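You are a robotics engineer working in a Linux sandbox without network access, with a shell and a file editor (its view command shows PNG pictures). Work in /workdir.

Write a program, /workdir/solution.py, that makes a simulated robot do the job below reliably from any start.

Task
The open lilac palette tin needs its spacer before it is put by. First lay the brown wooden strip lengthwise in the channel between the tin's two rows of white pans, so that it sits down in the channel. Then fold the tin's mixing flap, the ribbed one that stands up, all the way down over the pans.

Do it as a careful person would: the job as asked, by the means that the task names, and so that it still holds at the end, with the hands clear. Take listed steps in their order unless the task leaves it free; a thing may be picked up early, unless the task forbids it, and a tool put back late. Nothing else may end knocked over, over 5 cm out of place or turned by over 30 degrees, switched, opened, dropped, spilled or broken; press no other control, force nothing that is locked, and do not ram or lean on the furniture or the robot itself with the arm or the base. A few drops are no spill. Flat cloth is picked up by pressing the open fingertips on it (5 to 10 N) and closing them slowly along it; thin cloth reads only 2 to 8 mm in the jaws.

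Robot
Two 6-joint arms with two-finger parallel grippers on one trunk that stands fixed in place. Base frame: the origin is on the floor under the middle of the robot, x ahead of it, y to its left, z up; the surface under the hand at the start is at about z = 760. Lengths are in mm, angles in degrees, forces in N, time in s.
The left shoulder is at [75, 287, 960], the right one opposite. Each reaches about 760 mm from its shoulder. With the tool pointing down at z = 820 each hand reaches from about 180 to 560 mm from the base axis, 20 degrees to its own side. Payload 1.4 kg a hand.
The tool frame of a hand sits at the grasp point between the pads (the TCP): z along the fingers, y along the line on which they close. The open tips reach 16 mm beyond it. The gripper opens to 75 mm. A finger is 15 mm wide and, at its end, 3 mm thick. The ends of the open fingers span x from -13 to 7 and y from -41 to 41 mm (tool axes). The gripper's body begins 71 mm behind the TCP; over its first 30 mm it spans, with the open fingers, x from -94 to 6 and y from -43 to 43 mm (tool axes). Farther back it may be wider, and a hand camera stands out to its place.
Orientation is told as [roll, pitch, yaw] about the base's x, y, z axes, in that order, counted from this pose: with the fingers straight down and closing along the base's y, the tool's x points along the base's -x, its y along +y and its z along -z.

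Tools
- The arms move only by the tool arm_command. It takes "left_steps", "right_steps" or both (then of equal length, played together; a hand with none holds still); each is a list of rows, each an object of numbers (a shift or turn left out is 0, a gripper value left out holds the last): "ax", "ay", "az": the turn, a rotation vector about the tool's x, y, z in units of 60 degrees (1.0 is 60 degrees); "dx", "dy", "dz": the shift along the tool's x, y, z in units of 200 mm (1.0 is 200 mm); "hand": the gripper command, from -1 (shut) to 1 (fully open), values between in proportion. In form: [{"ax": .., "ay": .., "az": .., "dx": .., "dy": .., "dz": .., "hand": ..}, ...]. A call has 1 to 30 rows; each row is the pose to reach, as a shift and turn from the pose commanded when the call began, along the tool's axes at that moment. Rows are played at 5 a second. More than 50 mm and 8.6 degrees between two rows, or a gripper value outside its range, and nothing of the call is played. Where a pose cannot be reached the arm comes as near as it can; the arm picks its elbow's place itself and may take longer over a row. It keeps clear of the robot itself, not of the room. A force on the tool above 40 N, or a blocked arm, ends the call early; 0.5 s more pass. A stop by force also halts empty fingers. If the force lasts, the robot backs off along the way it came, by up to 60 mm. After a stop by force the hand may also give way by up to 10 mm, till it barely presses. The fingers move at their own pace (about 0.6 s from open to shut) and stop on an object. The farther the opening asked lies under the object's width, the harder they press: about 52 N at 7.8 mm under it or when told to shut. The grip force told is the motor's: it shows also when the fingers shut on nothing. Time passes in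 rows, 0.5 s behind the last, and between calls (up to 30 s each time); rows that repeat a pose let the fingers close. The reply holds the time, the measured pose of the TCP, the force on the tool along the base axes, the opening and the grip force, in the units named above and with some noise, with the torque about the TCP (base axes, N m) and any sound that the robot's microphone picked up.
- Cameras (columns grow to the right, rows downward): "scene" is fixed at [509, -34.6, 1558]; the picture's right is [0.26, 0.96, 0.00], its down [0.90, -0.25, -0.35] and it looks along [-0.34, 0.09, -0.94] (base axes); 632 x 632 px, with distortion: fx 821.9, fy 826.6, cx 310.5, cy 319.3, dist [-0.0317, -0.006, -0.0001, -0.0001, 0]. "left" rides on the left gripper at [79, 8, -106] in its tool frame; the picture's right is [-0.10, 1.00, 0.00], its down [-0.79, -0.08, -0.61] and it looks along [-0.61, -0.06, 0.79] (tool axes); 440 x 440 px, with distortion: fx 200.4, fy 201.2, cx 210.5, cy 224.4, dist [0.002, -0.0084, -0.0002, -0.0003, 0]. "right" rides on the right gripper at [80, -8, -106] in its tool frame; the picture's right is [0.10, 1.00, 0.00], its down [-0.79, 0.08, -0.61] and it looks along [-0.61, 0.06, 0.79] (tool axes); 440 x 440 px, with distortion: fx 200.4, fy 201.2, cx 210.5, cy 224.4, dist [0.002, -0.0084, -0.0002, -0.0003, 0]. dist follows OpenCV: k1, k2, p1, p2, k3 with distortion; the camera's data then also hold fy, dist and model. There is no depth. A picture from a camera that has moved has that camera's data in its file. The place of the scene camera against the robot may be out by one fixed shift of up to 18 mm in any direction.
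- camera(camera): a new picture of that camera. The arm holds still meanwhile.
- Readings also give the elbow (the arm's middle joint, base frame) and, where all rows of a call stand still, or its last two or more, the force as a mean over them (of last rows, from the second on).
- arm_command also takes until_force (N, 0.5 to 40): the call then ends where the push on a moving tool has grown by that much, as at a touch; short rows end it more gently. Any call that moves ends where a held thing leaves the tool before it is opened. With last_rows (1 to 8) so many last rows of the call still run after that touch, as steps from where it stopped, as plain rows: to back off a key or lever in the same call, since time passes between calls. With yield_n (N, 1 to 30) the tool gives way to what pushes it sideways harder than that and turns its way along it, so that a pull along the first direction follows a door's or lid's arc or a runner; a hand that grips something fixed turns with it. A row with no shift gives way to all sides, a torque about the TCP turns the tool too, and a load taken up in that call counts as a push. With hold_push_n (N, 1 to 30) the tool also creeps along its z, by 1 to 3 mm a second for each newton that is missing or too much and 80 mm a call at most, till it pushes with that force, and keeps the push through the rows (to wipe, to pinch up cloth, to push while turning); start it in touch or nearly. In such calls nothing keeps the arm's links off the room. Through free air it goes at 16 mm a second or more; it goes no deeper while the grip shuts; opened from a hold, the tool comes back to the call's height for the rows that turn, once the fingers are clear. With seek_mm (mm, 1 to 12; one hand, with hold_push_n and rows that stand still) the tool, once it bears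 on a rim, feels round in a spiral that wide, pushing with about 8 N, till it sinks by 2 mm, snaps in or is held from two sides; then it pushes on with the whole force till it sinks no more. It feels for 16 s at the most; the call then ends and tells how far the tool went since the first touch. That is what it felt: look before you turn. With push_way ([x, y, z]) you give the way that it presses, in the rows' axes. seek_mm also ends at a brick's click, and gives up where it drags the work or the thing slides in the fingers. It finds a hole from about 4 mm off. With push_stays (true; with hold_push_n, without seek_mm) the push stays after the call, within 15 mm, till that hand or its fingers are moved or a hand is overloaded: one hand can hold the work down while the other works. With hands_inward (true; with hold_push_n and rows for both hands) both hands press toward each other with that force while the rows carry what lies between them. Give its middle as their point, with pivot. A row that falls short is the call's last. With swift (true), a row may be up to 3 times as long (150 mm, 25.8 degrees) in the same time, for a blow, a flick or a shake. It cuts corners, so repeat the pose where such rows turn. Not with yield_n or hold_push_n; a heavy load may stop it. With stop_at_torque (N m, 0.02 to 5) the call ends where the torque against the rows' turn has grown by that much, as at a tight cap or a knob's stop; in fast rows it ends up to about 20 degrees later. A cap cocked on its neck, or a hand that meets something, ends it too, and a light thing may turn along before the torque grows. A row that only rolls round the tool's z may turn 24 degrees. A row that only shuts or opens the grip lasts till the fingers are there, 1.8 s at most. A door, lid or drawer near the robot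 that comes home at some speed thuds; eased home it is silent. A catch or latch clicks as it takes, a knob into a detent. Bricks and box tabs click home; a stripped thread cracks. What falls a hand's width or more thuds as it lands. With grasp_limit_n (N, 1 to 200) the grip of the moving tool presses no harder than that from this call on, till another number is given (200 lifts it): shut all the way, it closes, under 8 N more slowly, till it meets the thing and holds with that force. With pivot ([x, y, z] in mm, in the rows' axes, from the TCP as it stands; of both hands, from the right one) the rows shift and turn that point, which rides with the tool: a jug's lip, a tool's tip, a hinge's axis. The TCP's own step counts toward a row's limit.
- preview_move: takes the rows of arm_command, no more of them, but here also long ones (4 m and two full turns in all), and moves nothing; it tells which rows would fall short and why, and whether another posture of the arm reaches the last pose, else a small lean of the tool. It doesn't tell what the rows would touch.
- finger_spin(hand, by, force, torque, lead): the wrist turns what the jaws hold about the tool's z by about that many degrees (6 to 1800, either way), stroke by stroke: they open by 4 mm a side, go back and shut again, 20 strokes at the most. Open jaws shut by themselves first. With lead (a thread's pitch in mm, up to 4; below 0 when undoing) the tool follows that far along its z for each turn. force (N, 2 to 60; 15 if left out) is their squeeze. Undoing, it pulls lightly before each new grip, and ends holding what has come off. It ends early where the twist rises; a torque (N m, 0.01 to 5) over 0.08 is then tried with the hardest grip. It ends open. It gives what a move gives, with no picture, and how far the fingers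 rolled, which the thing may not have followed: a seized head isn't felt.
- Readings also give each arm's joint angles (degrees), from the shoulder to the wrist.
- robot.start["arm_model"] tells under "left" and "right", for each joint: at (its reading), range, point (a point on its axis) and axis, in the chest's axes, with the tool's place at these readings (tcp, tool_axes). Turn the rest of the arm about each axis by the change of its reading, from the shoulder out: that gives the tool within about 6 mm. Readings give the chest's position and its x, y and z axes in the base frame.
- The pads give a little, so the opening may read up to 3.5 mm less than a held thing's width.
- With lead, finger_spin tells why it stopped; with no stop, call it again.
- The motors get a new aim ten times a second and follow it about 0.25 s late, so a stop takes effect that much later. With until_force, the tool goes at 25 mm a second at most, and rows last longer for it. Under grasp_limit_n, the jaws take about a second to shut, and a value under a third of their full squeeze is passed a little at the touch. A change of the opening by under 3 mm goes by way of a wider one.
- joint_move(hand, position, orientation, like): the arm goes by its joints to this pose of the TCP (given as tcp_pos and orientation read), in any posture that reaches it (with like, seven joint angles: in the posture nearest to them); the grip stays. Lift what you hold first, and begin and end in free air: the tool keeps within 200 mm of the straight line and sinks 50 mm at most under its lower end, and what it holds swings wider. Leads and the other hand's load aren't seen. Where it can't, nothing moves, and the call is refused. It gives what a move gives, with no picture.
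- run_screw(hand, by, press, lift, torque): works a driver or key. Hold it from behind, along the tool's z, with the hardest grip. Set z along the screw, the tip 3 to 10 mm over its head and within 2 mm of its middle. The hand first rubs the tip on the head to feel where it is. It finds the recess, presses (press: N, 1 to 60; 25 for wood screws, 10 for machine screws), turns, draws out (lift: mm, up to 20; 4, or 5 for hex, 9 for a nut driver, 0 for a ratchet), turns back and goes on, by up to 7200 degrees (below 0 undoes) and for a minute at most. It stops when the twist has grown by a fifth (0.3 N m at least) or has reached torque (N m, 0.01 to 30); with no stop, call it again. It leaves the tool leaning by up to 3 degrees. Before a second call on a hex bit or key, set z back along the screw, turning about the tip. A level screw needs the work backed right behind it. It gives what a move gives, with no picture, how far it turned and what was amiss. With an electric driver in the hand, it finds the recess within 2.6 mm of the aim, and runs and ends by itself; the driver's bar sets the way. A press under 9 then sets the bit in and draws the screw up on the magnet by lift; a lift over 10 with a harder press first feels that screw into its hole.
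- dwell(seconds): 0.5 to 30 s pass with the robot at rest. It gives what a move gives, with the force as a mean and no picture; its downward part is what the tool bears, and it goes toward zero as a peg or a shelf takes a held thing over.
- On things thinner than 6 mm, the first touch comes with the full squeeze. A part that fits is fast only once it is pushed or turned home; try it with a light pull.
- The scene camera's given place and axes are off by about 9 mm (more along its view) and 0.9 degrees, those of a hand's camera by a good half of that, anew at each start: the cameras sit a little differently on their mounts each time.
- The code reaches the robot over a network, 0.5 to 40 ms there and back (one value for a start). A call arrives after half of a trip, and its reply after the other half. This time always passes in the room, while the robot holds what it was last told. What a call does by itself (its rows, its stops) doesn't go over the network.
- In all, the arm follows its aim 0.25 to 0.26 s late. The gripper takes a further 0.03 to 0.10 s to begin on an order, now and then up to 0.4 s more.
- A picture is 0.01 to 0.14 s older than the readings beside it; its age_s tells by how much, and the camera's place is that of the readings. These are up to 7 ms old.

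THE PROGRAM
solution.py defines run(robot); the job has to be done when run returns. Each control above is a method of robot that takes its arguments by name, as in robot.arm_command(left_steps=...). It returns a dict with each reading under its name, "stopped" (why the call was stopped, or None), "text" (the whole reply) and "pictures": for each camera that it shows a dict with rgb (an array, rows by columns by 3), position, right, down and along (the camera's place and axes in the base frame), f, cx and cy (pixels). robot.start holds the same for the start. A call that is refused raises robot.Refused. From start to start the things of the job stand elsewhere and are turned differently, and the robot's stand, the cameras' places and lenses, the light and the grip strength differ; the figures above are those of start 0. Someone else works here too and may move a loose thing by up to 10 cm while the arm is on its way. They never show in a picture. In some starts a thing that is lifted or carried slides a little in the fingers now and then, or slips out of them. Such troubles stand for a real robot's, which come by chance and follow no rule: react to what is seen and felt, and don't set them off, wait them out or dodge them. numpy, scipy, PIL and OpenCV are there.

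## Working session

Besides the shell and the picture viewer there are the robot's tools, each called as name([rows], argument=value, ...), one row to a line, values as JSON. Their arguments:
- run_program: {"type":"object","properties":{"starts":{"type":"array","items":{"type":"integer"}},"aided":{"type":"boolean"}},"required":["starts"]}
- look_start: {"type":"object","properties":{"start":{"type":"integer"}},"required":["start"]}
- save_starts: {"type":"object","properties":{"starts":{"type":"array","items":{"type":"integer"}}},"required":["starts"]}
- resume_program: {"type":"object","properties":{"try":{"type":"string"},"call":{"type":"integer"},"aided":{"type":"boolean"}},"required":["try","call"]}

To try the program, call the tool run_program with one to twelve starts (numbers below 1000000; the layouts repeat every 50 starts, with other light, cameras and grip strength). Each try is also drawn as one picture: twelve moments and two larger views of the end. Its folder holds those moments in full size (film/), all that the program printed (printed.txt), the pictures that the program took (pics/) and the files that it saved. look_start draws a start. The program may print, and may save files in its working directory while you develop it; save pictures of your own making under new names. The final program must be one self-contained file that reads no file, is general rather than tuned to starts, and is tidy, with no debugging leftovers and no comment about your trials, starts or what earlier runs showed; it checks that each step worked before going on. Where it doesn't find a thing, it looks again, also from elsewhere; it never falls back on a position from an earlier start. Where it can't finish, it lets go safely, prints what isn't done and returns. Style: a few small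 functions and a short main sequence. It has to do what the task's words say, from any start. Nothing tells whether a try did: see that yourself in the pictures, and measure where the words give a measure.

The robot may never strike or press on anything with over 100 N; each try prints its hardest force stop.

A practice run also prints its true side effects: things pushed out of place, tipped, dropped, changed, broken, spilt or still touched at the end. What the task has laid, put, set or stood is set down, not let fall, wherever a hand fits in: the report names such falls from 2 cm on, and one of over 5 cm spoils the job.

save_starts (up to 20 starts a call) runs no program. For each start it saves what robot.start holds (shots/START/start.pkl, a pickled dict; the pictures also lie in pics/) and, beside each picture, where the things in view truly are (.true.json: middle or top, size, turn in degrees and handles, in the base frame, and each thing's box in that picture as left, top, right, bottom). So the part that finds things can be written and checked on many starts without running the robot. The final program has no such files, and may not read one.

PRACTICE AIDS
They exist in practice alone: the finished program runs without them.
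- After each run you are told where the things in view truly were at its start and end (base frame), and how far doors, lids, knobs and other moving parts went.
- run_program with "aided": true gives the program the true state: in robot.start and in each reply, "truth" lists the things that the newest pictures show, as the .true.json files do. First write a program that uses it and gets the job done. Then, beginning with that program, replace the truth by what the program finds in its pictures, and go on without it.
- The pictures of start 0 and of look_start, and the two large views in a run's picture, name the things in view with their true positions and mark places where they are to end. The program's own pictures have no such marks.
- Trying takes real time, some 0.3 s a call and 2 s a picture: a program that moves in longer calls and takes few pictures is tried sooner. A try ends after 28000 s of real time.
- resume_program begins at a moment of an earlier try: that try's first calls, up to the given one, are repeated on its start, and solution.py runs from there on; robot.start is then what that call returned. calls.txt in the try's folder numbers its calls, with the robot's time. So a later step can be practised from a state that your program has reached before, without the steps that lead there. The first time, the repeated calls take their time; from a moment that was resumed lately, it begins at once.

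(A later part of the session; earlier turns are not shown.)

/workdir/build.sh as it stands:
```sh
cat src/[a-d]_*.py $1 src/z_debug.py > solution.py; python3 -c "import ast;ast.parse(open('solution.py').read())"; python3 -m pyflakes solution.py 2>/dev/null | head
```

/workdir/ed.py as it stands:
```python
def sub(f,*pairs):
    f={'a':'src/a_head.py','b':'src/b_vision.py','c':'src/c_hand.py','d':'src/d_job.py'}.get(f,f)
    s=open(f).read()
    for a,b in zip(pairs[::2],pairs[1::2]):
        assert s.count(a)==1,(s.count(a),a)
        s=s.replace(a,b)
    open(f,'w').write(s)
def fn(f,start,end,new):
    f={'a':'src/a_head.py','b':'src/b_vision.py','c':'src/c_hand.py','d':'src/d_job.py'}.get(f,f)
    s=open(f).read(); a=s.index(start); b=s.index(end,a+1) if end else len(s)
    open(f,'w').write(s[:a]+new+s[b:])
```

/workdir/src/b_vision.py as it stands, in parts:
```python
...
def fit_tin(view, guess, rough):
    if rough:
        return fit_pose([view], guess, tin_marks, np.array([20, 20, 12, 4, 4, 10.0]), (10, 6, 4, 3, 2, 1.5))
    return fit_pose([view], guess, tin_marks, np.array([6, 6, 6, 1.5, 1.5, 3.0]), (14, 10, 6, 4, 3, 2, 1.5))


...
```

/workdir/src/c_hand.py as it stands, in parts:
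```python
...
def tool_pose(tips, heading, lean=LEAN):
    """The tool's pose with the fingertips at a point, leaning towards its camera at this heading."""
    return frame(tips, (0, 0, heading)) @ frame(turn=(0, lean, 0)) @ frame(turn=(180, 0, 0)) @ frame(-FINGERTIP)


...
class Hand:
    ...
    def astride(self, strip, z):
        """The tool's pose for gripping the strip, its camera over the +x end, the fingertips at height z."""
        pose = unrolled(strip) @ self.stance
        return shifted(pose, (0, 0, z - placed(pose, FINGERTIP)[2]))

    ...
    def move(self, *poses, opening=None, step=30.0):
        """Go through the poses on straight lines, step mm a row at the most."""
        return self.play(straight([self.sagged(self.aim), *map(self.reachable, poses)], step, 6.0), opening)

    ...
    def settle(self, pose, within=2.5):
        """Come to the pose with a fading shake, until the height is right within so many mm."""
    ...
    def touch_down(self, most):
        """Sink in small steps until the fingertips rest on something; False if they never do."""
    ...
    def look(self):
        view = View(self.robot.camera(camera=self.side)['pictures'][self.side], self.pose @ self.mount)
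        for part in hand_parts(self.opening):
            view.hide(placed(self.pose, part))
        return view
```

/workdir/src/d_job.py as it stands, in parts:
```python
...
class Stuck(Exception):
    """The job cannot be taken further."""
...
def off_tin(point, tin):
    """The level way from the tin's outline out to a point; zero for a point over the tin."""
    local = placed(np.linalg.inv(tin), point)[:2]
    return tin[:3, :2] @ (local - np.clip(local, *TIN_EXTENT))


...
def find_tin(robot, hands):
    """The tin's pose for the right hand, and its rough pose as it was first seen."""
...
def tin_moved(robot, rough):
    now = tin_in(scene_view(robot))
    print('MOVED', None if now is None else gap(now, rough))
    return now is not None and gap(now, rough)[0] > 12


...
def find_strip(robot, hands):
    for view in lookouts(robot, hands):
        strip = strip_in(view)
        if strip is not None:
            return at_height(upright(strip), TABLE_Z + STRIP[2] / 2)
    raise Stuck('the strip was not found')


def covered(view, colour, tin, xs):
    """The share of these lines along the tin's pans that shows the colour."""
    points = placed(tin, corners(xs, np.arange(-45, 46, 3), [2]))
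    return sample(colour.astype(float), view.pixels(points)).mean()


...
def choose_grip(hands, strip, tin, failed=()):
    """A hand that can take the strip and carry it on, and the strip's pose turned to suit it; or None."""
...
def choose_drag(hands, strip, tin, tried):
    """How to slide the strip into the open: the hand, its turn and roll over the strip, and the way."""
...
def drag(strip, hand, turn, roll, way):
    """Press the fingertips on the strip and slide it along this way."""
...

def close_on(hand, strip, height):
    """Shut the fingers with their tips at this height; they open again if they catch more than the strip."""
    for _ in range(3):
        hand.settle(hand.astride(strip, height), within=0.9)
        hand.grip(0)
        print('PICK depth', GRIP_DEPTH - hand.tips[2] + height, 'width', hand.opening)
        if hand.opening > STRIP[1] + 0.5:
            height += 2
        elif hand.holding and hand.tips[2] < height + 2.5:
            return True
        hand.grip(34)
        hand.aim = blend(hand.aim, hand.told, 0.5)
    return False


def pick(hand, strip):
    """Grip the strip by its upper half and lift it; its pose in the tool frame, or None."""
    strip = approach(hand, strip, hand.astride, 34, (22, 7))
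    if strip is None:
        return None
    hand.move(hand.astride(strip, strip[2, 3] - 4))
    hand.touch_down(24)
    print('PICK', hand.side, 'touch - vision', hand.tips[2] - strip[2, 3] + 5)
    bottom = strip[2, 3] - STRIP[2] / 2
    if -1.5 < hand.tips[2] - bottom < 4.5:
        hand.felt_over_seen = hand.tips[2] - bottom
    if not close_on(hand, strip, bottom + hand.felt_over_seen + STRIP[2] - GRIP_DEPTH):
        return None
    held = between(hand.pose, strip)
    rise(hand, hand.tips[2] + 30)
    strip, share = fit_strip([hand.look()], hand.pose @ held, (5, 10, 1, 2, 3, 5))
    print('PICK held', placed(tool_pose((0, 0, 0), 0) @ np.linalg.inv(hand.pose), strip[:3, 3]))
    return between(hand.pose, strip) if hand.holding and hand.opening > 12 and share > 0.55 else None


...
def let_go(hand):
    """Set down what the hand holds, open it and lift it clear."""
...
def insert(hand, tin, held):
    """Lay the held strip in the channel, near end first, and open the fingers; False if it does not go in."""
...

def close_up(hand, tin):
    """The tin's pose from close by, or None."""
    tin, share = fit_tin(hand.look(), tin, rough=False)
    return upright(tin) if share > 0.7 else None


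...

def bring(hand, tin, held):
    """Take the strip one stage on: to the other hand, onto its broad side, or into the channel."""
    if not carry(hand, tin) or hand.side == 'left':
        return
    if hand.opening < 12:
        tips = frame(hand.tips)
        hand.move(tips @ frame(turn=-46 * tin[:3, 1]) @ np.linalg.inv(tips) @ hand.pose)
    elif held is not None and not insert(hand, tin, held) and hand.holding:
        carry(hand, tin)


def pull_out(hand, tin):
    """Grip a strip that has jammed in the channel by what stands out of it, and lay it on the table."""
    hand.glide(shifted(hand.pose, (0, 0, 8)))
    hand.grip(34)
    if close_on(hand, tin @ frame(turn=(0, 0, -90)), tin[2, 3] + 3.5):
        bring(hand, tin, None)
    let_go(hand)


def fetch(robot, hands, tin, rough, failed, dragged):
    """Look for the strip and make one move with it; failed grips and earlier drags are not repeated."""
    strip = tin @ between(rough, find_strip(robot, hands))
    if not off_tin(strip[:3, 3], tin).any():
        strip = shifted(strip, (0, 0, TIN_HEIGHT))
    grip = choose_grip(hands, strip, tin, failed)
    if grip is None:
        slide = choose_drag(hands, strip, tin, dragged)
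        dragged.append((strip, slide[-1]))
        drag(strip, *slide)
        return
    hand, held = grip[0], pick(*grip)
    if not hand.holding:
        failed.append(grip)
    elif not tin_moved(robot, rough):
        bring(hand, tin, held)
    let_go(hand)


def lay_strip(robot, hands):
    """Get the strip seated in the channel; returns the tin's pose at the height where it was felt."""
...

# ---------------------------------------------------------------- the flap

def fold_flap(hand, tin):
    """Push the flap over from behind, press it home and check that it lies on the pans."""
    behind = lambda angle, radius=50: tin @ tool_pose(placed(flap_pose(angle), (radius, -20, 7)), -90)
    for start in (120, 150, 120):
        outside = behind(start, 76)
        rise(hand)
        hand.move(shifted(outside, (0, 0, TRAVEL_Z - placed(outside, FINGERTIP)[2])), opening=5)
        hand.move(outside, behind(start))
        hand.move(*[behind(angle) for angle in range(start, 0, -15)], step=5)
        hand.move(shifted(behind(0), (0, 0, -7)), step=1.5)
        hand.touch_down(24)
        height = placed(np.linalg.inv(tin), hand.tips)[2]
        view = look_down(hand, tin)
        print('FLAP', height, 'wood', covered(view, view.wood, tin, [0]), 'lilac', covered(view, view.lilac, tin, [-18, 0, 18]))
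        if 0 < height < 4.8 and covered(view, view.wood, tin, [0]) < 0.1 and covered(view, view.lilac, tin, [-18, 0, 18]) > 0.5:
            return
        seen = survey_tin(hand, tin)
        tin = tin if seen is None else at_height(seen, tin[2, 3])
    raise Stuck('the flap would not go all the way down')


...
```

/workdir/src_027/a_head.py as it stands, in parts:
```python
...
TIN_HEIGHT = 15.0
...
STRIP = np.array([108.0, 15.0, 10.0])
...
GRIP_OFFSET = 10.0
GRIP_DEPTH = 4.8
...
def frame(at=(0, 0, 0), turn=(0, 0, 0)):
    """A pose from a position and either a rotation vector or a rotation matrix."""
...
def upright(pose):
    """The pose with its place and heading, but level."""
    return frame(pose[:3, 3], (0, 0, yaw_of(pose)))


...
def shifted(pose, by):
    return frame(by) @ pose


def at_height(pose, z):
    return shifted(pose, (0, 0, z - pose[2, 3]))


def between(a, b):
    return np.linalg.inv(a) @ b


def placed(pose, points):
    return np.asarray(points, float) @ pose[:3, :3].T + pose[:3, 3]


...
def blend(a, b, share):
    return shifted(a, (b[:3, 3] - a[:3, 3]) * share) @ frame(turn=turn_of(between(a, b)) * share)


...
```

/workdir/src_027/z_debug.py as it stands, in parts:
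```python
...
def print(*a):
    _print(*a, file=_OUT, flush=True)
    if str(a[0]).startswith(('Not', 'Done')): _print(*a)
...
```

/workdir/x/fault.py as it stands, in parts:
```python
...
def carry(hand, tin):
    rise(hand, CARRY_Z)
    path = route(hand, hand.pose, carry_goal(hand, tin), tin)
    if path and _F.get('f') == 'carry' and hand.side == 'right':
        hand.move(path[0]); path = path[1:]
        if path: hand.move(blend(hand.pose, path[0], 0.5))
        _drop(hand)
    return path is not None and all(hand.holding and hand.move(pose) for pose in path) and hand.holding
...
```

```bash
cd /workdir && awk '/\[5[0-9]\]|\[6[0-9]\]|\[7[0-9]\]|\[8[0-9]\]|TOP|PICK/' runs/030_start0/trace.txt | cut -c1-150 | head -60; python3 show.py 1.0 3 '030_start0:50-112'
```

```text
PICK right touch - vision 1.8530669209783355
PICK depth 4.73171127037358 width 13.7
PICK held [-11.4  -0.2  -2. ]
   [50] picture right [([404.0, -54.0, 774.0], -90.0, 47, None), ([367.0, -55.0, 809.0], None, None, 100.0)]
   [51] picture right [([404.0, -54.0, 774.0], -90.0, 47, None), ([367.0, -55.0, 809.0], None, None, 100.0)]
   [52] r 101.8 [403.0, -65.7, 850.4] [2.2, -27.0, 90.1] F [-6.3, -3.7, -0.7] w 5.6  
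   [53] r 107.6 [403.6, -63.9, 812.8] [2.0, -26.7, 90.4] F [-0.6, -0.9, -0.3] w 5.6  
   [54] picture right [([404.0, -54.0, 774.0], -90.0, 47, None), ([367.0, -55.0, 809.0], None, None, 100.0)]
   [55] r 113.4 [404.5, -67.8, 805.0] [2.2, -26.7, 89.8] F [2.7, 2.7, -0.8] w 5.6  
   [56] r 114.2 [405.8, -66.4, 804.8] [1.7, -26.9, 90.1] F [-2.6, -0.8, 0.5] w 5.6  
   [57] r 114.9 [407.0, -65.4, 803.4] [1.5, -27.0, 90.2] F [-0.4, 0.2, 2.7] w 5.6  
   [58] r 115.6 [407.0, -65.2, 799.6] [1.6, -27.0, 90.2] F [0.5, 0.4, 2.8] w 5.6  
   [59] r 116.4 [406.5, -65.1, 796.6] [1.5, -27.0, 90.2] F [0.7, -0.1, 2.5] w 5.6  
   [60] r 117.7 [407.0, -64.0, 793.3] [1.1, -27.5, 90.5] F [-0.8, -0.6, 2.0] w 6.1  
   [61] r 118.4 [409.2, -62.9, 789.1] [0.7, -27.6, 90.7] F [-0.9, 0.0, 2.4] w 6.1  
   [62] r 119.2 [409.3, -63.0, 786.4] [0.7, -27.6, 90.7] F [-0.1, 0.8, 1.7] w 6.1  
   [63] r 119.9 [409.1, -61.6, 784.6] [0.7, -27.8, 90.8] F [-0.4, -0.9, 4.0] w 6.1  
   [64] r 120.6 [409.4, -61.8, 784.1] [0.7, -27.8, 90.8] F [-1.2, -1.6, 6.1] w 6.1  
   [65] picture right [([396.0, -54.0, 773.0], -93.0, 81, None), ([359.0, -54.0, 809.0], None, None, 99.7)]
TOP [11.4 -4.7 -4. ] less 0.0 by survey [ 5.5 -7.  -4.2]
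   [66] r 124.6 [408.5, -62.4, 788.8] [1.0, -27.6, 90.7] F [-1.3, -0.3, -1.5] w 6.1  
   [67] r 130.3 [408.7, -60.2, 794.6] [0.8, -28.3, 90.7] F [-0.3, 0.0, 2.3] w 27.6  
   [68] r 135.9 [402.8, -60.8, 800.2] [0.7, -28.0, 89.4] F [0.1, -0.9, 3.2] w 33.9  
   [69] r 141.3 [402.9, -61.3, 799.4] [1.1, -28.1, 89.2] F [-0.5, -0.6, 4.6] w 33.9  
   [70] r 146.7 [403.0, -61.4, 798.6] [0.7, -27.8, 89.1] F [-2.7, -1.2, 8.1] w 33.9  
   [71] r 152.0 [403.1, -62.2, 798.4] [0.9, -27.9, 89.3] F [-0.3, 0.5, 9.1] w 33.9  
   [72] r 157.4 [402.1, -61.3, 798.2] [1.0, -27.9, 89.1] F [-1.8, -0.2, 10.9] w 33.9  
   [73] r 162.8 [402.3, -63.1, 797.5] [1.2, -27.7, 88.9] F [-1.8, 0.4, 12.8] w 33.9  
   [74] r 163.9 [397.3, -73.4, 783.8] [2.5, -24.7, 88.3] F [1.0, 2.5, 6.0] w 0.0  
PICK depth 12.74662082373311 width 0.0
   [75] r 169.6 [396.0, -73.8, 784.6] [2.6, -24.8, 88.2] F [1.6, 2.1, 8.2] w 0.0  
   [76] r 175.0 [394.1, -72.7, 784.4] [2.6, -25.0, 88.4] F [0.1, -0.6, 7.2] w 0.2  
   [77] r 180.4 [392.8, -72.5, 784.8] [3.2, -24.9, 88.1] F [-1.7, -0.5, 6.1] w 0.3  
   [78] r 185.8 [392.1, -71.9, 785.1] [3.5, -25.2, 87.7] F [-1.4, -0.2, 3.8] w 0.0  
   [79] r 191.1 [392.0, -70.2, 785.8] [3.1, -25.5, 88.1] F [-1.3, -0.5, 2.2] w 0.1  
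   [80] r 196.5 [399.2, -68.4, 788.6] [1.8, -26.2, 89.0] F [-2.2, -0.8, 0.4] w 34.2  
   [81] r 201.8 [396.4, -67.8, 787.9] [2.5, -26.2, 88.4] F [0.5, 0.0, 0.1] w 34.2  
   [82] r 203.0 [399.0, -65.3, 792.0] [1.7, -26.9, 88.8] F [-1.7, -0.2, 0.4] w 9.0  
PICK depth 4.472489657392202 width 9.0
   [83] r 203.9 [395.8, -67.4, 806.6] [2.6, -26.5, 88.4] F [1.6, -0.5, -1.0] w 9.0  
   [84] r 204.7 [394.7, -68.0, 814.2] [2.9, -26.3, 88.3] F [-2.8, -1.5, -3.0] w 9.0  
   [85] r 207.5 [398.1, -210.4, 810.3] [2.3, -26.2, 88.4] F [-0.2, 0.3, -1.1] w 9.0  
   [86] r 209.6 [387.2, -211.6, 804.7] [-47.0, -19.0, 107.4] F [1.3, -1.6, 4.5] w 9.0  
   [87] r 210.4 [386.5, -211.5, 800.2] [-46.9, -19.0, 107.5] F [0.3, -1.5, 3.3] w 9.0  
   [88] r 211.1 [386.0, -210.9, 795.8] [-46.7, -19.0, 107.4] F [-0.8, -1.2, 2.6] w 9.0  
   [89] r 211.9 [386.3, -210.9, 791.8] [-46.8, -19.0, 107.5] F [0.2, -1.5, 3.7] w 9.0  
```

View /workdir/tmp/a.png

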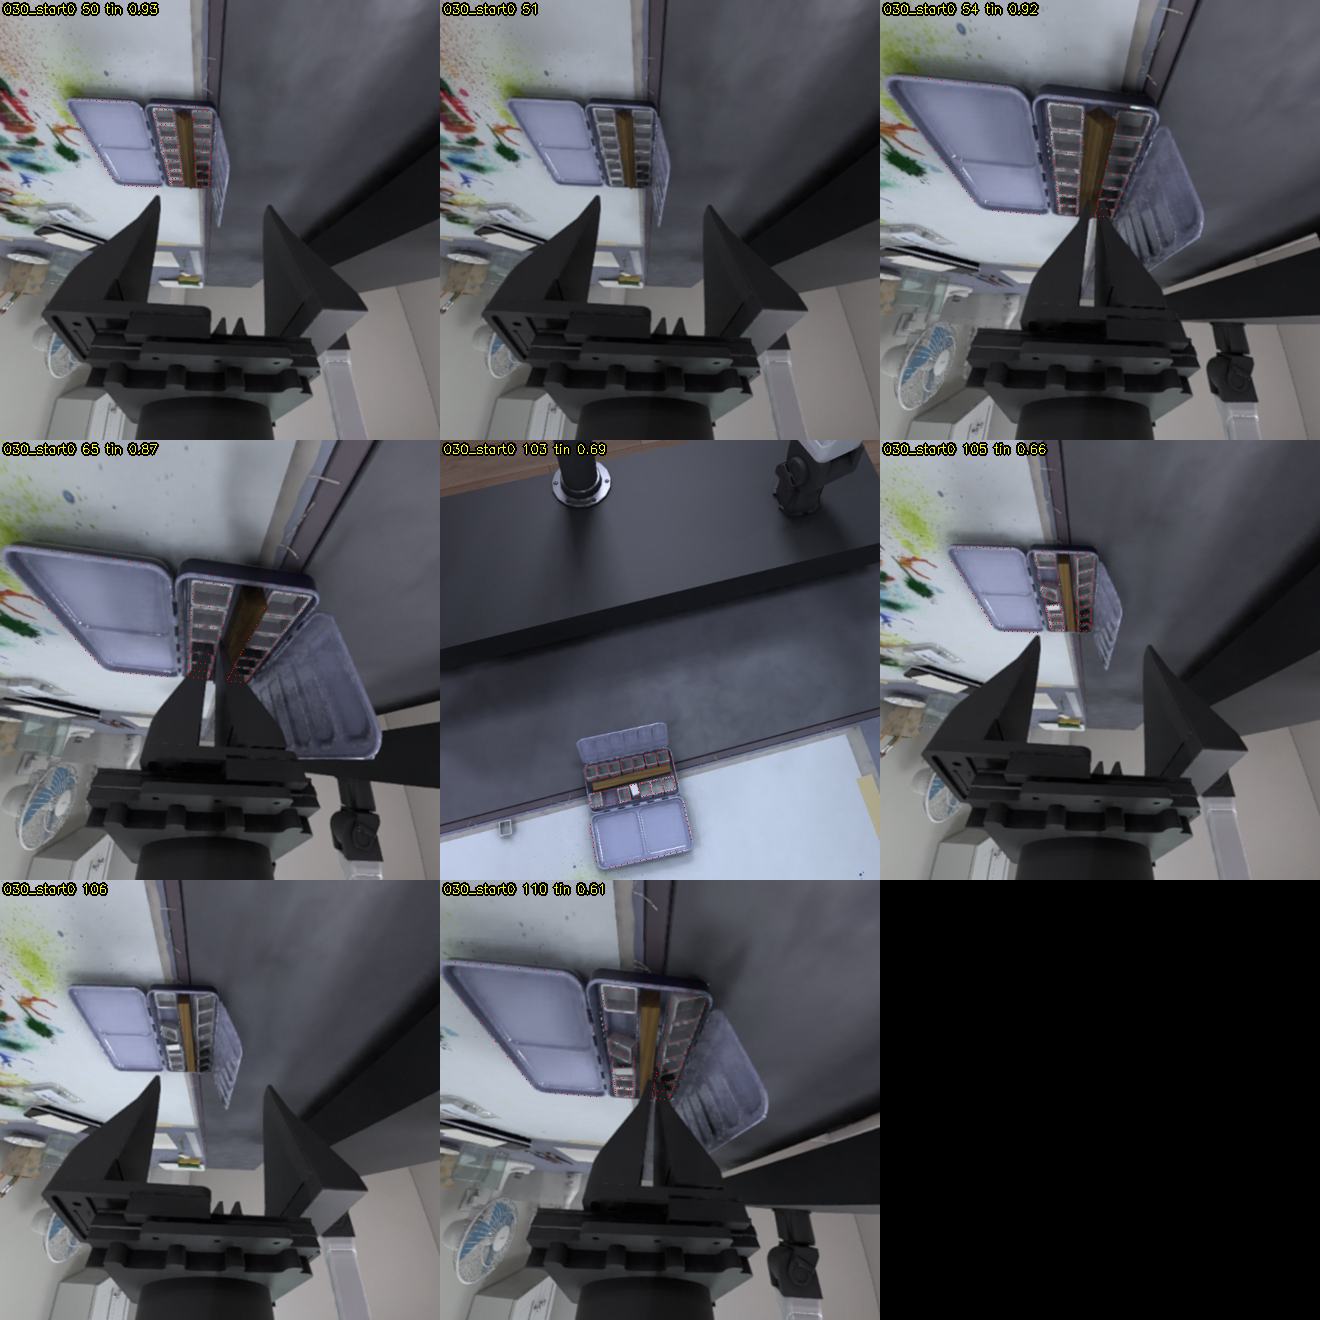

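```bash
cd /workdir && grep -E "picture|TOP|PICK|SIGHT" runs/030_start2/trace.txt | cut -c1-170 | sed -n '18,62p'; grep -E "picture|TOP" runs/030_start1/trace.txt | cut -c1-140 | tail -9
```

```text
SIGHT [  1.5 -50.6   7.6   0.8  56.4  22.4] tips 19.87958409292814
   [37] picture right [([463.0, -54.0, 781.0], 90.0, 7, None), ([419.0, -55.0, 809.0], None, None, 100.1)]
SIGHT [  4.4 -51.6   0.3   4.8  56.4   2.3] tips 7.550859167973378
   [42] picture scene [([460.0, -54.0, 772.0], 89.0, 90, None), ([419.0, -55.0, 809.0], None, None, 100.1)]
   [44] picture right [([460.0, -54.0, 772.0], 89.0, 90, None), ([419.0, -55.0, 809.0], None, None, 100.1)]
   [45] picture right [([460.0, -54.0, 772.0], 89.0, 90, None), ([419.0, -55.0, 809.0], None, None, 100.1)]
   [48] picture right [([460.0, -54.0, 772.0], 89.0, 90, None), ([419.0, -55.0, 809.0], None, None, 100.1)]
   [56] picture right [([460.0, -54.0, 772.0], 89.0, 90, None), ([419.0, -55.0, 809.0], None, None, 100.1)]
TOP [ 0.8 -7.7  6.9] less 0.0 by survey [ 1.  -7.1  9.3]
PICK depth 4.904939807507731 width 9.5
   [76] picture scene [([461.0, -193.0, 767.0], 90.0, 180, None), ([417.0, -55.0, 809.0], None, None, 101.0)]
   [78] picture right [([461.0, -193.0, 767.0], 90.0, 180, None), ([417.0, -55.0, 809.0], None, None, 101.0)]
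   [79] picture right [([461.0, -193.0, 767.0], 90.0, 180, None), ([417.0, -55.0, 809.0], None, None, 101.0)]
   [81] picture scene [([461.0, -193.0, 767.0], 90.0, 180, None), ([417.0, -55.0, 809.0], None, None, 101.0)]
   [84] picture right [([461.0, -193.0, 767.0], 90.0, 180, None), ([417.0, -55.0, 809.0], None, None, 101.0)]
   [86] picture right [([461.0, -193.0, 767.0], 90.0, 180, None), ([417.0, -55.0, 809.0], None, None, 101.0)]
   [88] picture right [([461.0, -193.0, 767.0], 90.0, 180, None), ([417.0, -55.0, 809.0], None, None, 101.0)]
PICK right touch - vision 3.425366735049124
PICK depth 4.627375110091293 width 13.9
   [97] picture right [([458.0, -193.0, 792.0], 91.0, 178, None), ([417.0, -55.0, 809.0], None, None, 101.0)]
PICK held [-10.   -0.4  -3.7]
   [98] picture scene [([458.0, -193.0, 792.0], 91.0, 178, None), ([417.0, -55.0, 809.0], None, None, 101.0)]
   [102] picture right [([454.0, -59.0, 801.0], 91.0, 179, None), ([417.0, -55.0, 809.0], None, None, 101.0)]
SIGHT [ -0.5 -53.9  18.9  -1.8  54.1  19.2] tips 27.606185327074378
   [104] picture right [([456.0, -57.0, 796.0], 91.0, 165, None), ([417.0, -55.0, 809.0], None, None, 101.0)]
SIGHT [ -0.7 -50.3   6.7  -1.6  56.5  22.9] tips 21.570641094860882
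   [106] picture right [([455.0, -58.0, 797.0], 90.0, 164, None), ([417.0, -55.0, 809.0], None, None, 101.0)]
SIGHT [ -2.9 -51.6   8.   -2.3  55.3  23.1] tips 22.375532018480754
   [108] picture right [([456.0, -58.0, 787.0], 90.0, 165, None), ([417.0, -55.0, 809.0], None, None, 101.0)]
SIGHT [ -1.  -51.1  -2.1  -1.6  55.8  12.6] tips 12.082710436090606
   [110] picture right [([459.0, -57.0, 783.0], 89.0, 170, None), ([417.0, -55.0, 809.0], None, None, 101.0)]
SIGHT [  0.4 -50.8  -4.3   2.1  56.7   6.3] tips 8.199696623768144
   [113] picture right [([455.0, -57.0, 797.0], 91.0, 164, None), ([417.0, -55.0, 809.0], None, None, 101.0)]
SIGHT [ -5.8 -50.9   7.9  -3.6  55.9  24.1] tips 22.573885417051034
   [115] picture right [([457.0, -55.0, 796.0], 92.0, 164, None), ([417.0, -55.0, 809.0], None, None, 101.0)]
SIGHT [ -2.7 -49.8   8.1  -3.4  57.1  23.1] tips 22.186282671017565
   [117] picture right [([458.0, -56.0, 786.0], 92.0, 165, None), ([417.0, -55.0, 809.0], None, None, 101.0)]
SIGHT [ -1.1 -50.9  -3.2  -2.4  56.   12.7] tips 11.222424019721528
   [119] picture right [([460.0, -58.0, 777.0], 91.0, 170, None), ([418.0, -55.0, 809.0], None, None, 101.1)]
SIGHT [ -0.6 -48.   -8.3  -0.5  59.7  -0.4] tips 2.3320984686979287
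   [121] picture right [([461.0, -57.0, 780.0], 91.0, 177, None), ([419.0, -55.0, 809.0], None, None, 101.1)]
SIGHT [  0.8 -52.3  -4.3   0.8  55.7  -0.4] tips 5.117217610548078
   [126] picture scene [([459.0, -57.0, 774.0], 92.0, 157, None), ([419.0, -55.0, 809.0], None, None, 101.1)]
   [128] picture right [([459.0, -57.0, 774.0], 92.0, 157, None), ([419.0, -55.0, 809.0], None, None, 101.1)]
   [129] picture right [([459.0, -57.0, 774.0], 92.0, 157, None), ([419.0, -55.0, 809.0], None, None, 101.1)]
   [24] picture scene [([306.0, 48.0, 789.0], -127.0, 1, None), ([369.0, -105.0, 809.0], None, None, 100.0)]
   [31] picture right [([409.0, -107.0, 774.0], -90.0, 23, None), ([369.0, -105.0, 809.0], None, None, 100.0)]
   [37] picture scene [([409.0, -107.0, 774.0], -90.0, 23, None), ([369.0, -105.0, 809.0], None, None, 100.0)]
   [39] picture right [([409.0, -107.0, 774.0], -90.0, 23, None), ([369.0, -105.0, 809.0], None, None, 100.0)]
   [40] picture right [([409.0, -107.0, 774.0], -90.0, 23, None), ([369.0, -105.0, 809.0], None, None, 100.0)]
   [43] picture right [([409.0, -107.0, 774.0], -90.0, 23, None), ([369.0, -105.0, 809.0], None, None, 100.0)]
   [54] picture right [([409.0, -107.0, 774.0], -90.0, 23, None), ([369.0, -105.0, 809.0], None, None, 100.1)]
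TOP [15.1 -3.5  2.4] less 0.0 by survey [14.3 -3.5  2.9]
   [64] picture right [([399.0, -111.0, 770.0], -91.0, 0, None), ([399.0, -108.0, 777.0], None, None, -0.0)]
```

```bash
cd /workdir && awk '/\[4[1-9]\]|\[5[0-9]\]|\[6[0-9]\]|fit/' runs/030_start1/trace.txt | tail -28 | cut -c1-130; python3 show.py 1.5 2 crop=0,40,440,300 '030_start1:43,54' '030_start2:84,132,140,174'
```

```text
   [41] r 65.2 [409.1, -117.6, 850.4] [1.9, -27.3, 90.0] F [-1.7, -0.4, 2.1] w 4.6  
   [42] r 71.0 [408.6, -113.9, 809.7] [2.5, -27.2, 90.0] F [-3.6, -1.4, -1.0] w 4.6  
   [43] picture right [([409.0, -107.0, 774.0], -90.0, 23, None), ([369.0, -105.0, 809.0], None, None, 100.0)]
      fit tin_marks [ 409.2 -102.4  771.3] [ 0.1 -0.1  0.7] 0.96
   [44] r 76.8 [408.2, -114.5, 805.7] [2.3, -27.3, 89.6] F [0.4, 0.7, 0.1] w 4.6  
   [45] r 77.5 [410.2, -113.7, 805.3] [1.8, -27.5, 89.9] F [0.1, 0.3, 1.1] w 4.6  
   [46] r 78.3 [412.1, -113.0, 803.4] [1.3, -27.6, 90.1] F [0.2, -1.5, 2.7] w 4.6  
   [47] r 79.0 [411.1, -112.9, 798.4] [1.5, -27.6, 90.0] F [3.1, 0.1, 0.5] w 4.6  
   [48] r 79.7 [412.9, -112.6, 796.6] [1.2, -27.7, 90.2] F [1.0, 0.3, 2.6] w 4.6  
   [49] r 80.5 [414.8, -111.7, 795.4] [0.7, -27.9, 90.4] F [-2.2, 0.3, 2.7] w 4.6  
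   [50] r 81.2 [417.3, -111.3, 794.1] [0.0, -28.1, 90.7] F [0.5, 0.6, 3.8] w 4.6  
   [51] r 82.0 [419.3, -109.9, 792.6] [-0.7, -28.3, 91.0] F [-0.8, -0.2, 5.1] w 4.6  
   [52] r 82.7 [422.9, -108.3, 789.5] [-1.4, -28.6, 91.4] F [-2.1, -0.4, 5.9] w 4.6  
   [53] r 83.4 [422.9, -108.1, 789.3] [-1.5, -28.6, 91.4] F [0.0, -0.9, 7.9] w 4.6  
   [54] picture right [([409.0, -107.0, 774.0], -90.0, 23, None), ([369.0, -105.0, 809.0], None, None, 100.1)]
      fit tin_marks [ 408.7 -102.1  770.4] [-0.2 -0.3  0.4] 0.92
   [55] r 86.0 [421.9, -109.7, 882.9] [-0.9, -28.5, 91.0] F [-2.3, -0.1, -2.6] w 4.6  
   [56] r 87.3 [332.6, -124.4, 886.3] [2.4, -27.4, 89.4] F [1.4, 0.4, 0.5] w 4.6  
   [57] r 88.4 [344.3, -123.7, 832.2] [2.0, -27.3, 89.4] F [-0.9, 0.6, 1.0] w 4.6  
   [58] r 93.5 [419.7, -124.6, 812.4] [2.1, -26.8, 89.3] F [-7.3, -1.4, 1.7] w 4.6  
   [59] r 96.8 [423.2, -123.9, 802.9] [2.0, -27.2, 89.2] F [-3.9, -1.5, 7.1] w 4.5  
   [60] r 97.5 [425.2, -123.4, 793.7] [2.1, -27.2, 89.2] F [-0.4, 0.3, 3.3] w 4.6  ['heard: thud']
   [61] r 98.3 [425.2, -123.4, 793.5] [2.0, -27.3, 89.2] F [-0.5, -0.1, 6.2] w 4.6  
   [62] r 100.0 [423.6, -124.4, 882.2] [2.7, -27.1, 88.9] F [-0.5, 0.3, -1.1] w 4.6  
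   [63] r 101.0 [383.5, -159.6, 884.5] [2.4, -27.2, 89.3] F [-1.2, 1.2, -1.4] w 75.2  
   [64] picture right [([399.0, -111.0, 770.0], -91.0, 0, None), ([399.0, -108.0, 777.0], None, None, -0.0)]
   [65] r 101.8 [383.5, -160.0, 884.6] [2.4, -27.2, 89.2] F [0.8, 0.3, -1.3] w 75.2  
   [66] r 104.5 [302.0, -367.4, 946.3] [2.8, -10.7, 30.2] F [-1.5, 0.9, -2.5] w 75.2  
```

View /workdir/tmp/a.png

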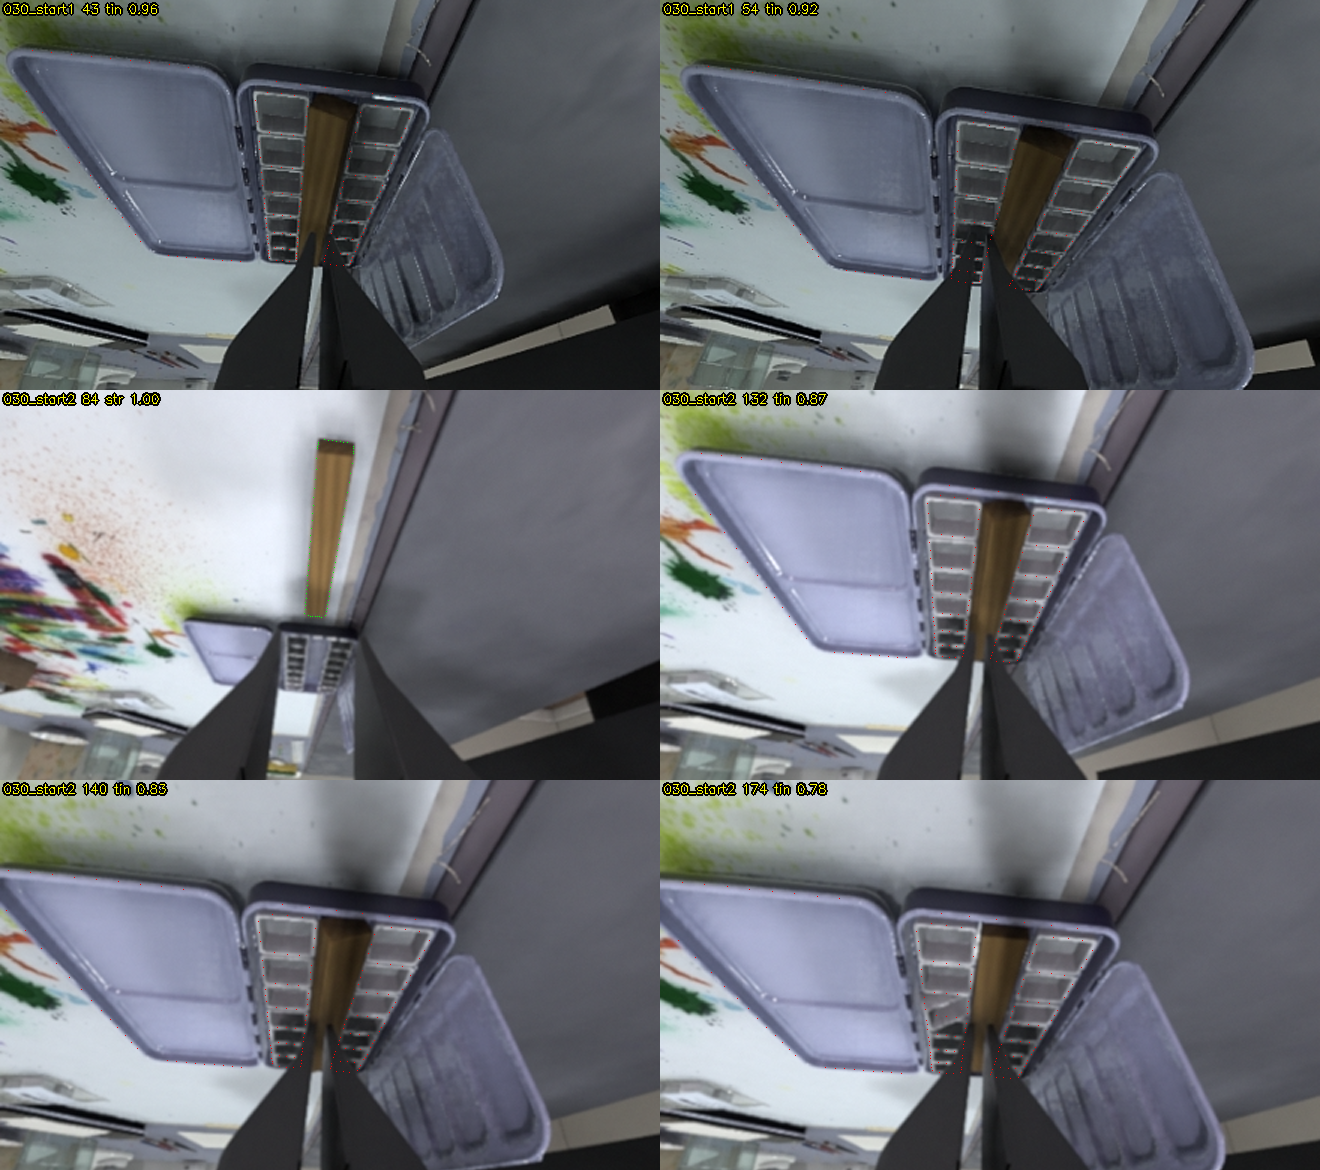

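```bash
cd /workdir && for d in runs/02[6-9]* runs/030*; do grep -B1 "^TOP" $d/trace.txt | grep fit | awk '{printf "%s ", $NF}'; done; echo; grep -h "^FLAP" runs/02[6-9]*/trace.txt | awk '{printf "%.1f/%.2f/%.2f ", $2,$4,$6}'
```

```text
0.90 0.87 0.65 0.92 0.84 0.92 0.94 0.83 0.96 0.86 0.95 0.90 0.88 0.57 0.90 0.92 0.88 0.88 0.83 0.85 0.93 0.85 0.82 0.85 0.95 0.85 0.94 0.85 0.86 0.91 0.88 0.73 0.81 0.84 0.78 0.82 0.85 0.86 0.84 0.83 0.82 0.83 0.82 0.85 0.81 0.80 0.87 0.84 0.84 0.85 0.84 0.83 0.83 0.84 0.83 0.84 0.83 0.83 0.91 0.81 0.85 0.87 0.85 0.81 0.78 0.80 0.77 0.79 0.76 0.70 0.82 0.82 0.81 0.82 0.80 0.90 0.91 0.89 0.90 0.95 0.95 0.87 0.87 0.93 0.94 0.86 0.91 0.88 0.92 0.87 0.86 0.85 0.88 0.85 0.86 0.96 0.92 0.89 0.85 0.90 0.87 0.92 0.97 0.83 0.78 
2.5/0.00/0.81 2.7/0.00/0.86 2.3/0.00/0.77 2.5/0.00/0.68 2.5/0.00/0.83 2.8/0.00/0.84 2.8/0.00/0.92 3.0/0.00/0.96 2.9/0.00/0.90 2.6/0.00/0.67 2.5/0.00/0.79 2.2/0.00/0.94 2.1/0.00/0.64 3.3/0.00/0.83 2.5/0.00/0.72 2.6/0.00/0.88 1.9/0.00/0.73 2.8/0.00/0.59 2.7/0.00/0.75 2.5/0.00/0.62 2.7/0.00/0.75 2.7/0.00/0.68 2.2/0.00/0.92 2.2/0.00/0.75 2.7/0.00/0.89 2.3/0.00/0.90 2.6/0.00/0.83 2.3/0.00/0.81 2.7/0.00/0.83 12.9/0.00/0.86 12.7/0.00/0.86 12.2/0.00/0.84 3.2/0.00/0.82 2.6/0.00/0.87 2.7/0.00/0.92 2.8/0.00/0.92 2.6/0.00/0.76 
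```

```bash
cd /workdir && cat > tmp/e.py <<'EOF'
import sys; sys.path.insert(0,'.')
from ed import *
fn('d','def close_up','# ---------------------------------------------------------------- the flap', '''def bring(hand, tin, held):
    """Take the strip one stage on: to the other hand, onto its broad side, or into the channel (True)."""
    if not carry(hand, tin) or hand.side == 'left':
        return False
    if hand.opening < 12:
        tips = frame(hand.tips)
        hand.move(tips @ frame(turn=-46 * tin[:3, 1]) @ np.linalg.inv(tips) @ hand.pose)
    elif held is not None:
        if insert(hand, tin, held):
            return True
        if hand.holding:
            carry(hand, tin)
    return False


def fetch(robot, hands, tin, rough, failed, dragged):
    """Look for the strip and make one move with it, not one that has failed; True if that laid it."""
    strip = tin @ between(rough, find_strip(robot, hands))
    if not off_tin(strip[:3, 3], tin).any():
        strip = shifted(strip, (0, 0, TIN_HEIGHT))
    grip = choose_grip(hands, strip, tin, failed)
    if grip is None:
        slide = choose_drag(hands, strip, tin, dragged)
        dragged.append((strip, slide[-1]))
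        drag(strip, *slide)
        return False
    hand, held = grip[0], pick(*grip)
    if not hand.holding:
        failed.append(grip)
    laid = hand.holding and not tin_moved(robot, rough) and bring(hand, tin, held)
    let_go(hand)
    return laid


# ---------------------------------------------------------------- the strip in the channel

def over_channel(tin, z, x=0):
    return tin @ tool_pose((x, -GRIP_OFFSET, z), -90)


def close_up(hand, tin):
    """The tin's pose from close by, or None."""
    tin, share = fit_tin(hand.look(), tin, rough=False)
    return upright(tin) if share > 0.66 else None


def hover(hand, tin, opening, heights):
    """Bring the fingers down over the channel by sight; the tin's pose from there, or None."""
    hand.move(over_channel(tin, 60), opening=opening)
    for z in heights:
        hand.settle(over_channel(tin, z))
        tin = close_up(hand, tin)
        if tin is None:
            break
    return tin


def pull_out(hand, tin):
    """Shut the fingers just above the pans and take out a strip that stands proud; False if it does not."""
    tin = hover(hand, tin, 34, (24, 12))
    caught = tin is not None and close_on(hand, tin @ frame(turn=(0, 0, -90)), tin[2, 3] + 4.5)
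    if caught:
        bring(hand, tin, None)
    let_go(hand)
    return caught


def press_home(hand, tin):
    """Press on the strip; the tin's pose at the height felt if the strip is level with the pans, else None."""
    tin = hover(hand, tin, 5, (24,))
    if tin is not None:
        hand.settle(over_channel(tin, 14, -2.5))
        hand.touch_down(32)
        tin = close_up(hand, tin)
    if tin is None:
        return None
    aside, _, proud = placed(np.linalg.inv(tin), hand.tips)
    print('TOP', placed(np.linalg.inv(tin), hand.tips), 'less', 0.0, 'by survey', np.zeros(3))
    return at_height(tin, hand.tips[2]) if abs(aside) < 10 and 0.5 < proud < 5 else None


def lay_strip(robot, hands):
    """Get the strip seated in the channel; returns the tin's pose at the height where it was felt."""
    hand, laid, failed, dragged = hands[1], False, [], []
    for _ in range(15):
        tin, rough = find_tin(robot, hands)
        view = hand.look()
        print('WOOD', covered(view, view.wood, tin, [0]))
        if covered(view, view.wood, tin, [0]) < 0.7:
            laid = fetch(robot, hands, tin, rough, failed, dragged)
        elif laid:
            felt, laid = press_home(hand, tin), False
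            if felt is not None:
                return felt
        else:
            laid = not pull_out(hand, tin)
    raise Stuck('the strip would not go into the channel')


''')
fn('d','def close_on','def pick','''def close_on(hand, strip, height):
    """Shut the fingers with their tips at this height; they open again unless they catch just the strip."""
    for _ in range(3):
        hand.settle(hand.astride(strip, height), within=0.9)
        if hand.tips[2] > height + 4:
            break
        hand.grip(0)
        print('PICK depth', GRIP_DEPTH - hand.tips[2] + height, 'width', hand.opening)
        if not hand.holding:
            break
        if hand.opening > STRIP[1] + 0.5:
            height += 2
        elif hand.tips[2] < height + 2.5:
            return True
        hand.grip(34)
        hand.aim = blend(hand.aim, hand.told, 0.5)
    return False


''')
sub('d',"covered(view, view.lilac, tin, [-18, 0, 18]) > 0.5:","covered(view, view.lilac, tin, [-18, 0, 18]) > 0.35:")
EOF
python3 tmp/e.py && grep -h "PICK depth" runs/02[6-9]*/trace.txt | awk '{printf "%.1f/%s ", $3,$5}'; python3 mkfault.py 0:lineup 1:arrive 2:ledge 3:lineup 4:arrive && sh build.sh x/fault.py
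```

```text
4.4/13.4 4.8/13.7 0.2/13.7 5.7/13.9 4.6/13.9 4.2/13.8 5.3/13.7 4.5/13.8 5.1/13.6 4.5/13.7 4.4/13.8 5.5/13.8 4.9/13.7 4.1/13.9 5.0/13.7 2.6/13.7 5.1/13.7 4.5/13.8 4.8/13.8 4.3/14.0 4.4/13.8 5.2/13.9 5.1/13.7 4.1/13.6 5.0/13.8 4.8/13.6 4.1/13.7 5.0/13.9 5.4/13.5 5.6/13.8 4.8/13.9 5.0/14.0 4.5/13.7 4.9/13.5 5.0/13.6 5.0/13.6 5.4/14.0 4.6/13.4 4.2/13.6 4.6/13.6 4.8/13.7 4.1/13.7 4.0/13.7 4.9/13.7 4.2/13.5 4.8/13.5 4.0/14.0 4.2/13.7 4.3/13.5 4.9/13.7 5.1/13.8 4.3/13.6 4.2/13.8 4.4/13.6 4.4/13.7 5.0/13.7 5.2/13.8 4.2/13.8 5.1/13.6 4.3/13.9 
```

```bash
cd /workdir && cat > tmp/e.py <<'EOF'
import sys; sys.path.insert(0,'.')
from ed import *
fn('d','def close_on','def pick','''def close_on(hand, strip, height):
    """Shut the fingers with their tips at this height; True if they hold the strip and nothing more."""
    for _ in range(3):
        hand.settle(hand.astride(strip, height), within=0.9)
        if hand.tips[2] < height + 4:
            hand.grip(0)
            print('PICK depth', GRIP_DEPTH - hand.tips[2] + height, 'width', hand.opening)
            if not hand.holding:
                break
            if hand.opening > STRIP[1] + 0.5:
                height += 2
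            elif hand.tips[2] < height + 2.5:
                return True
            hand.grip(34)
        hand.aim = blend(hand.aim, hand.told, 0.5)
    return False


''')
EOF
python3 tmp/e.py && sh build.sh x/fault.py
```

```text
(no output)
```

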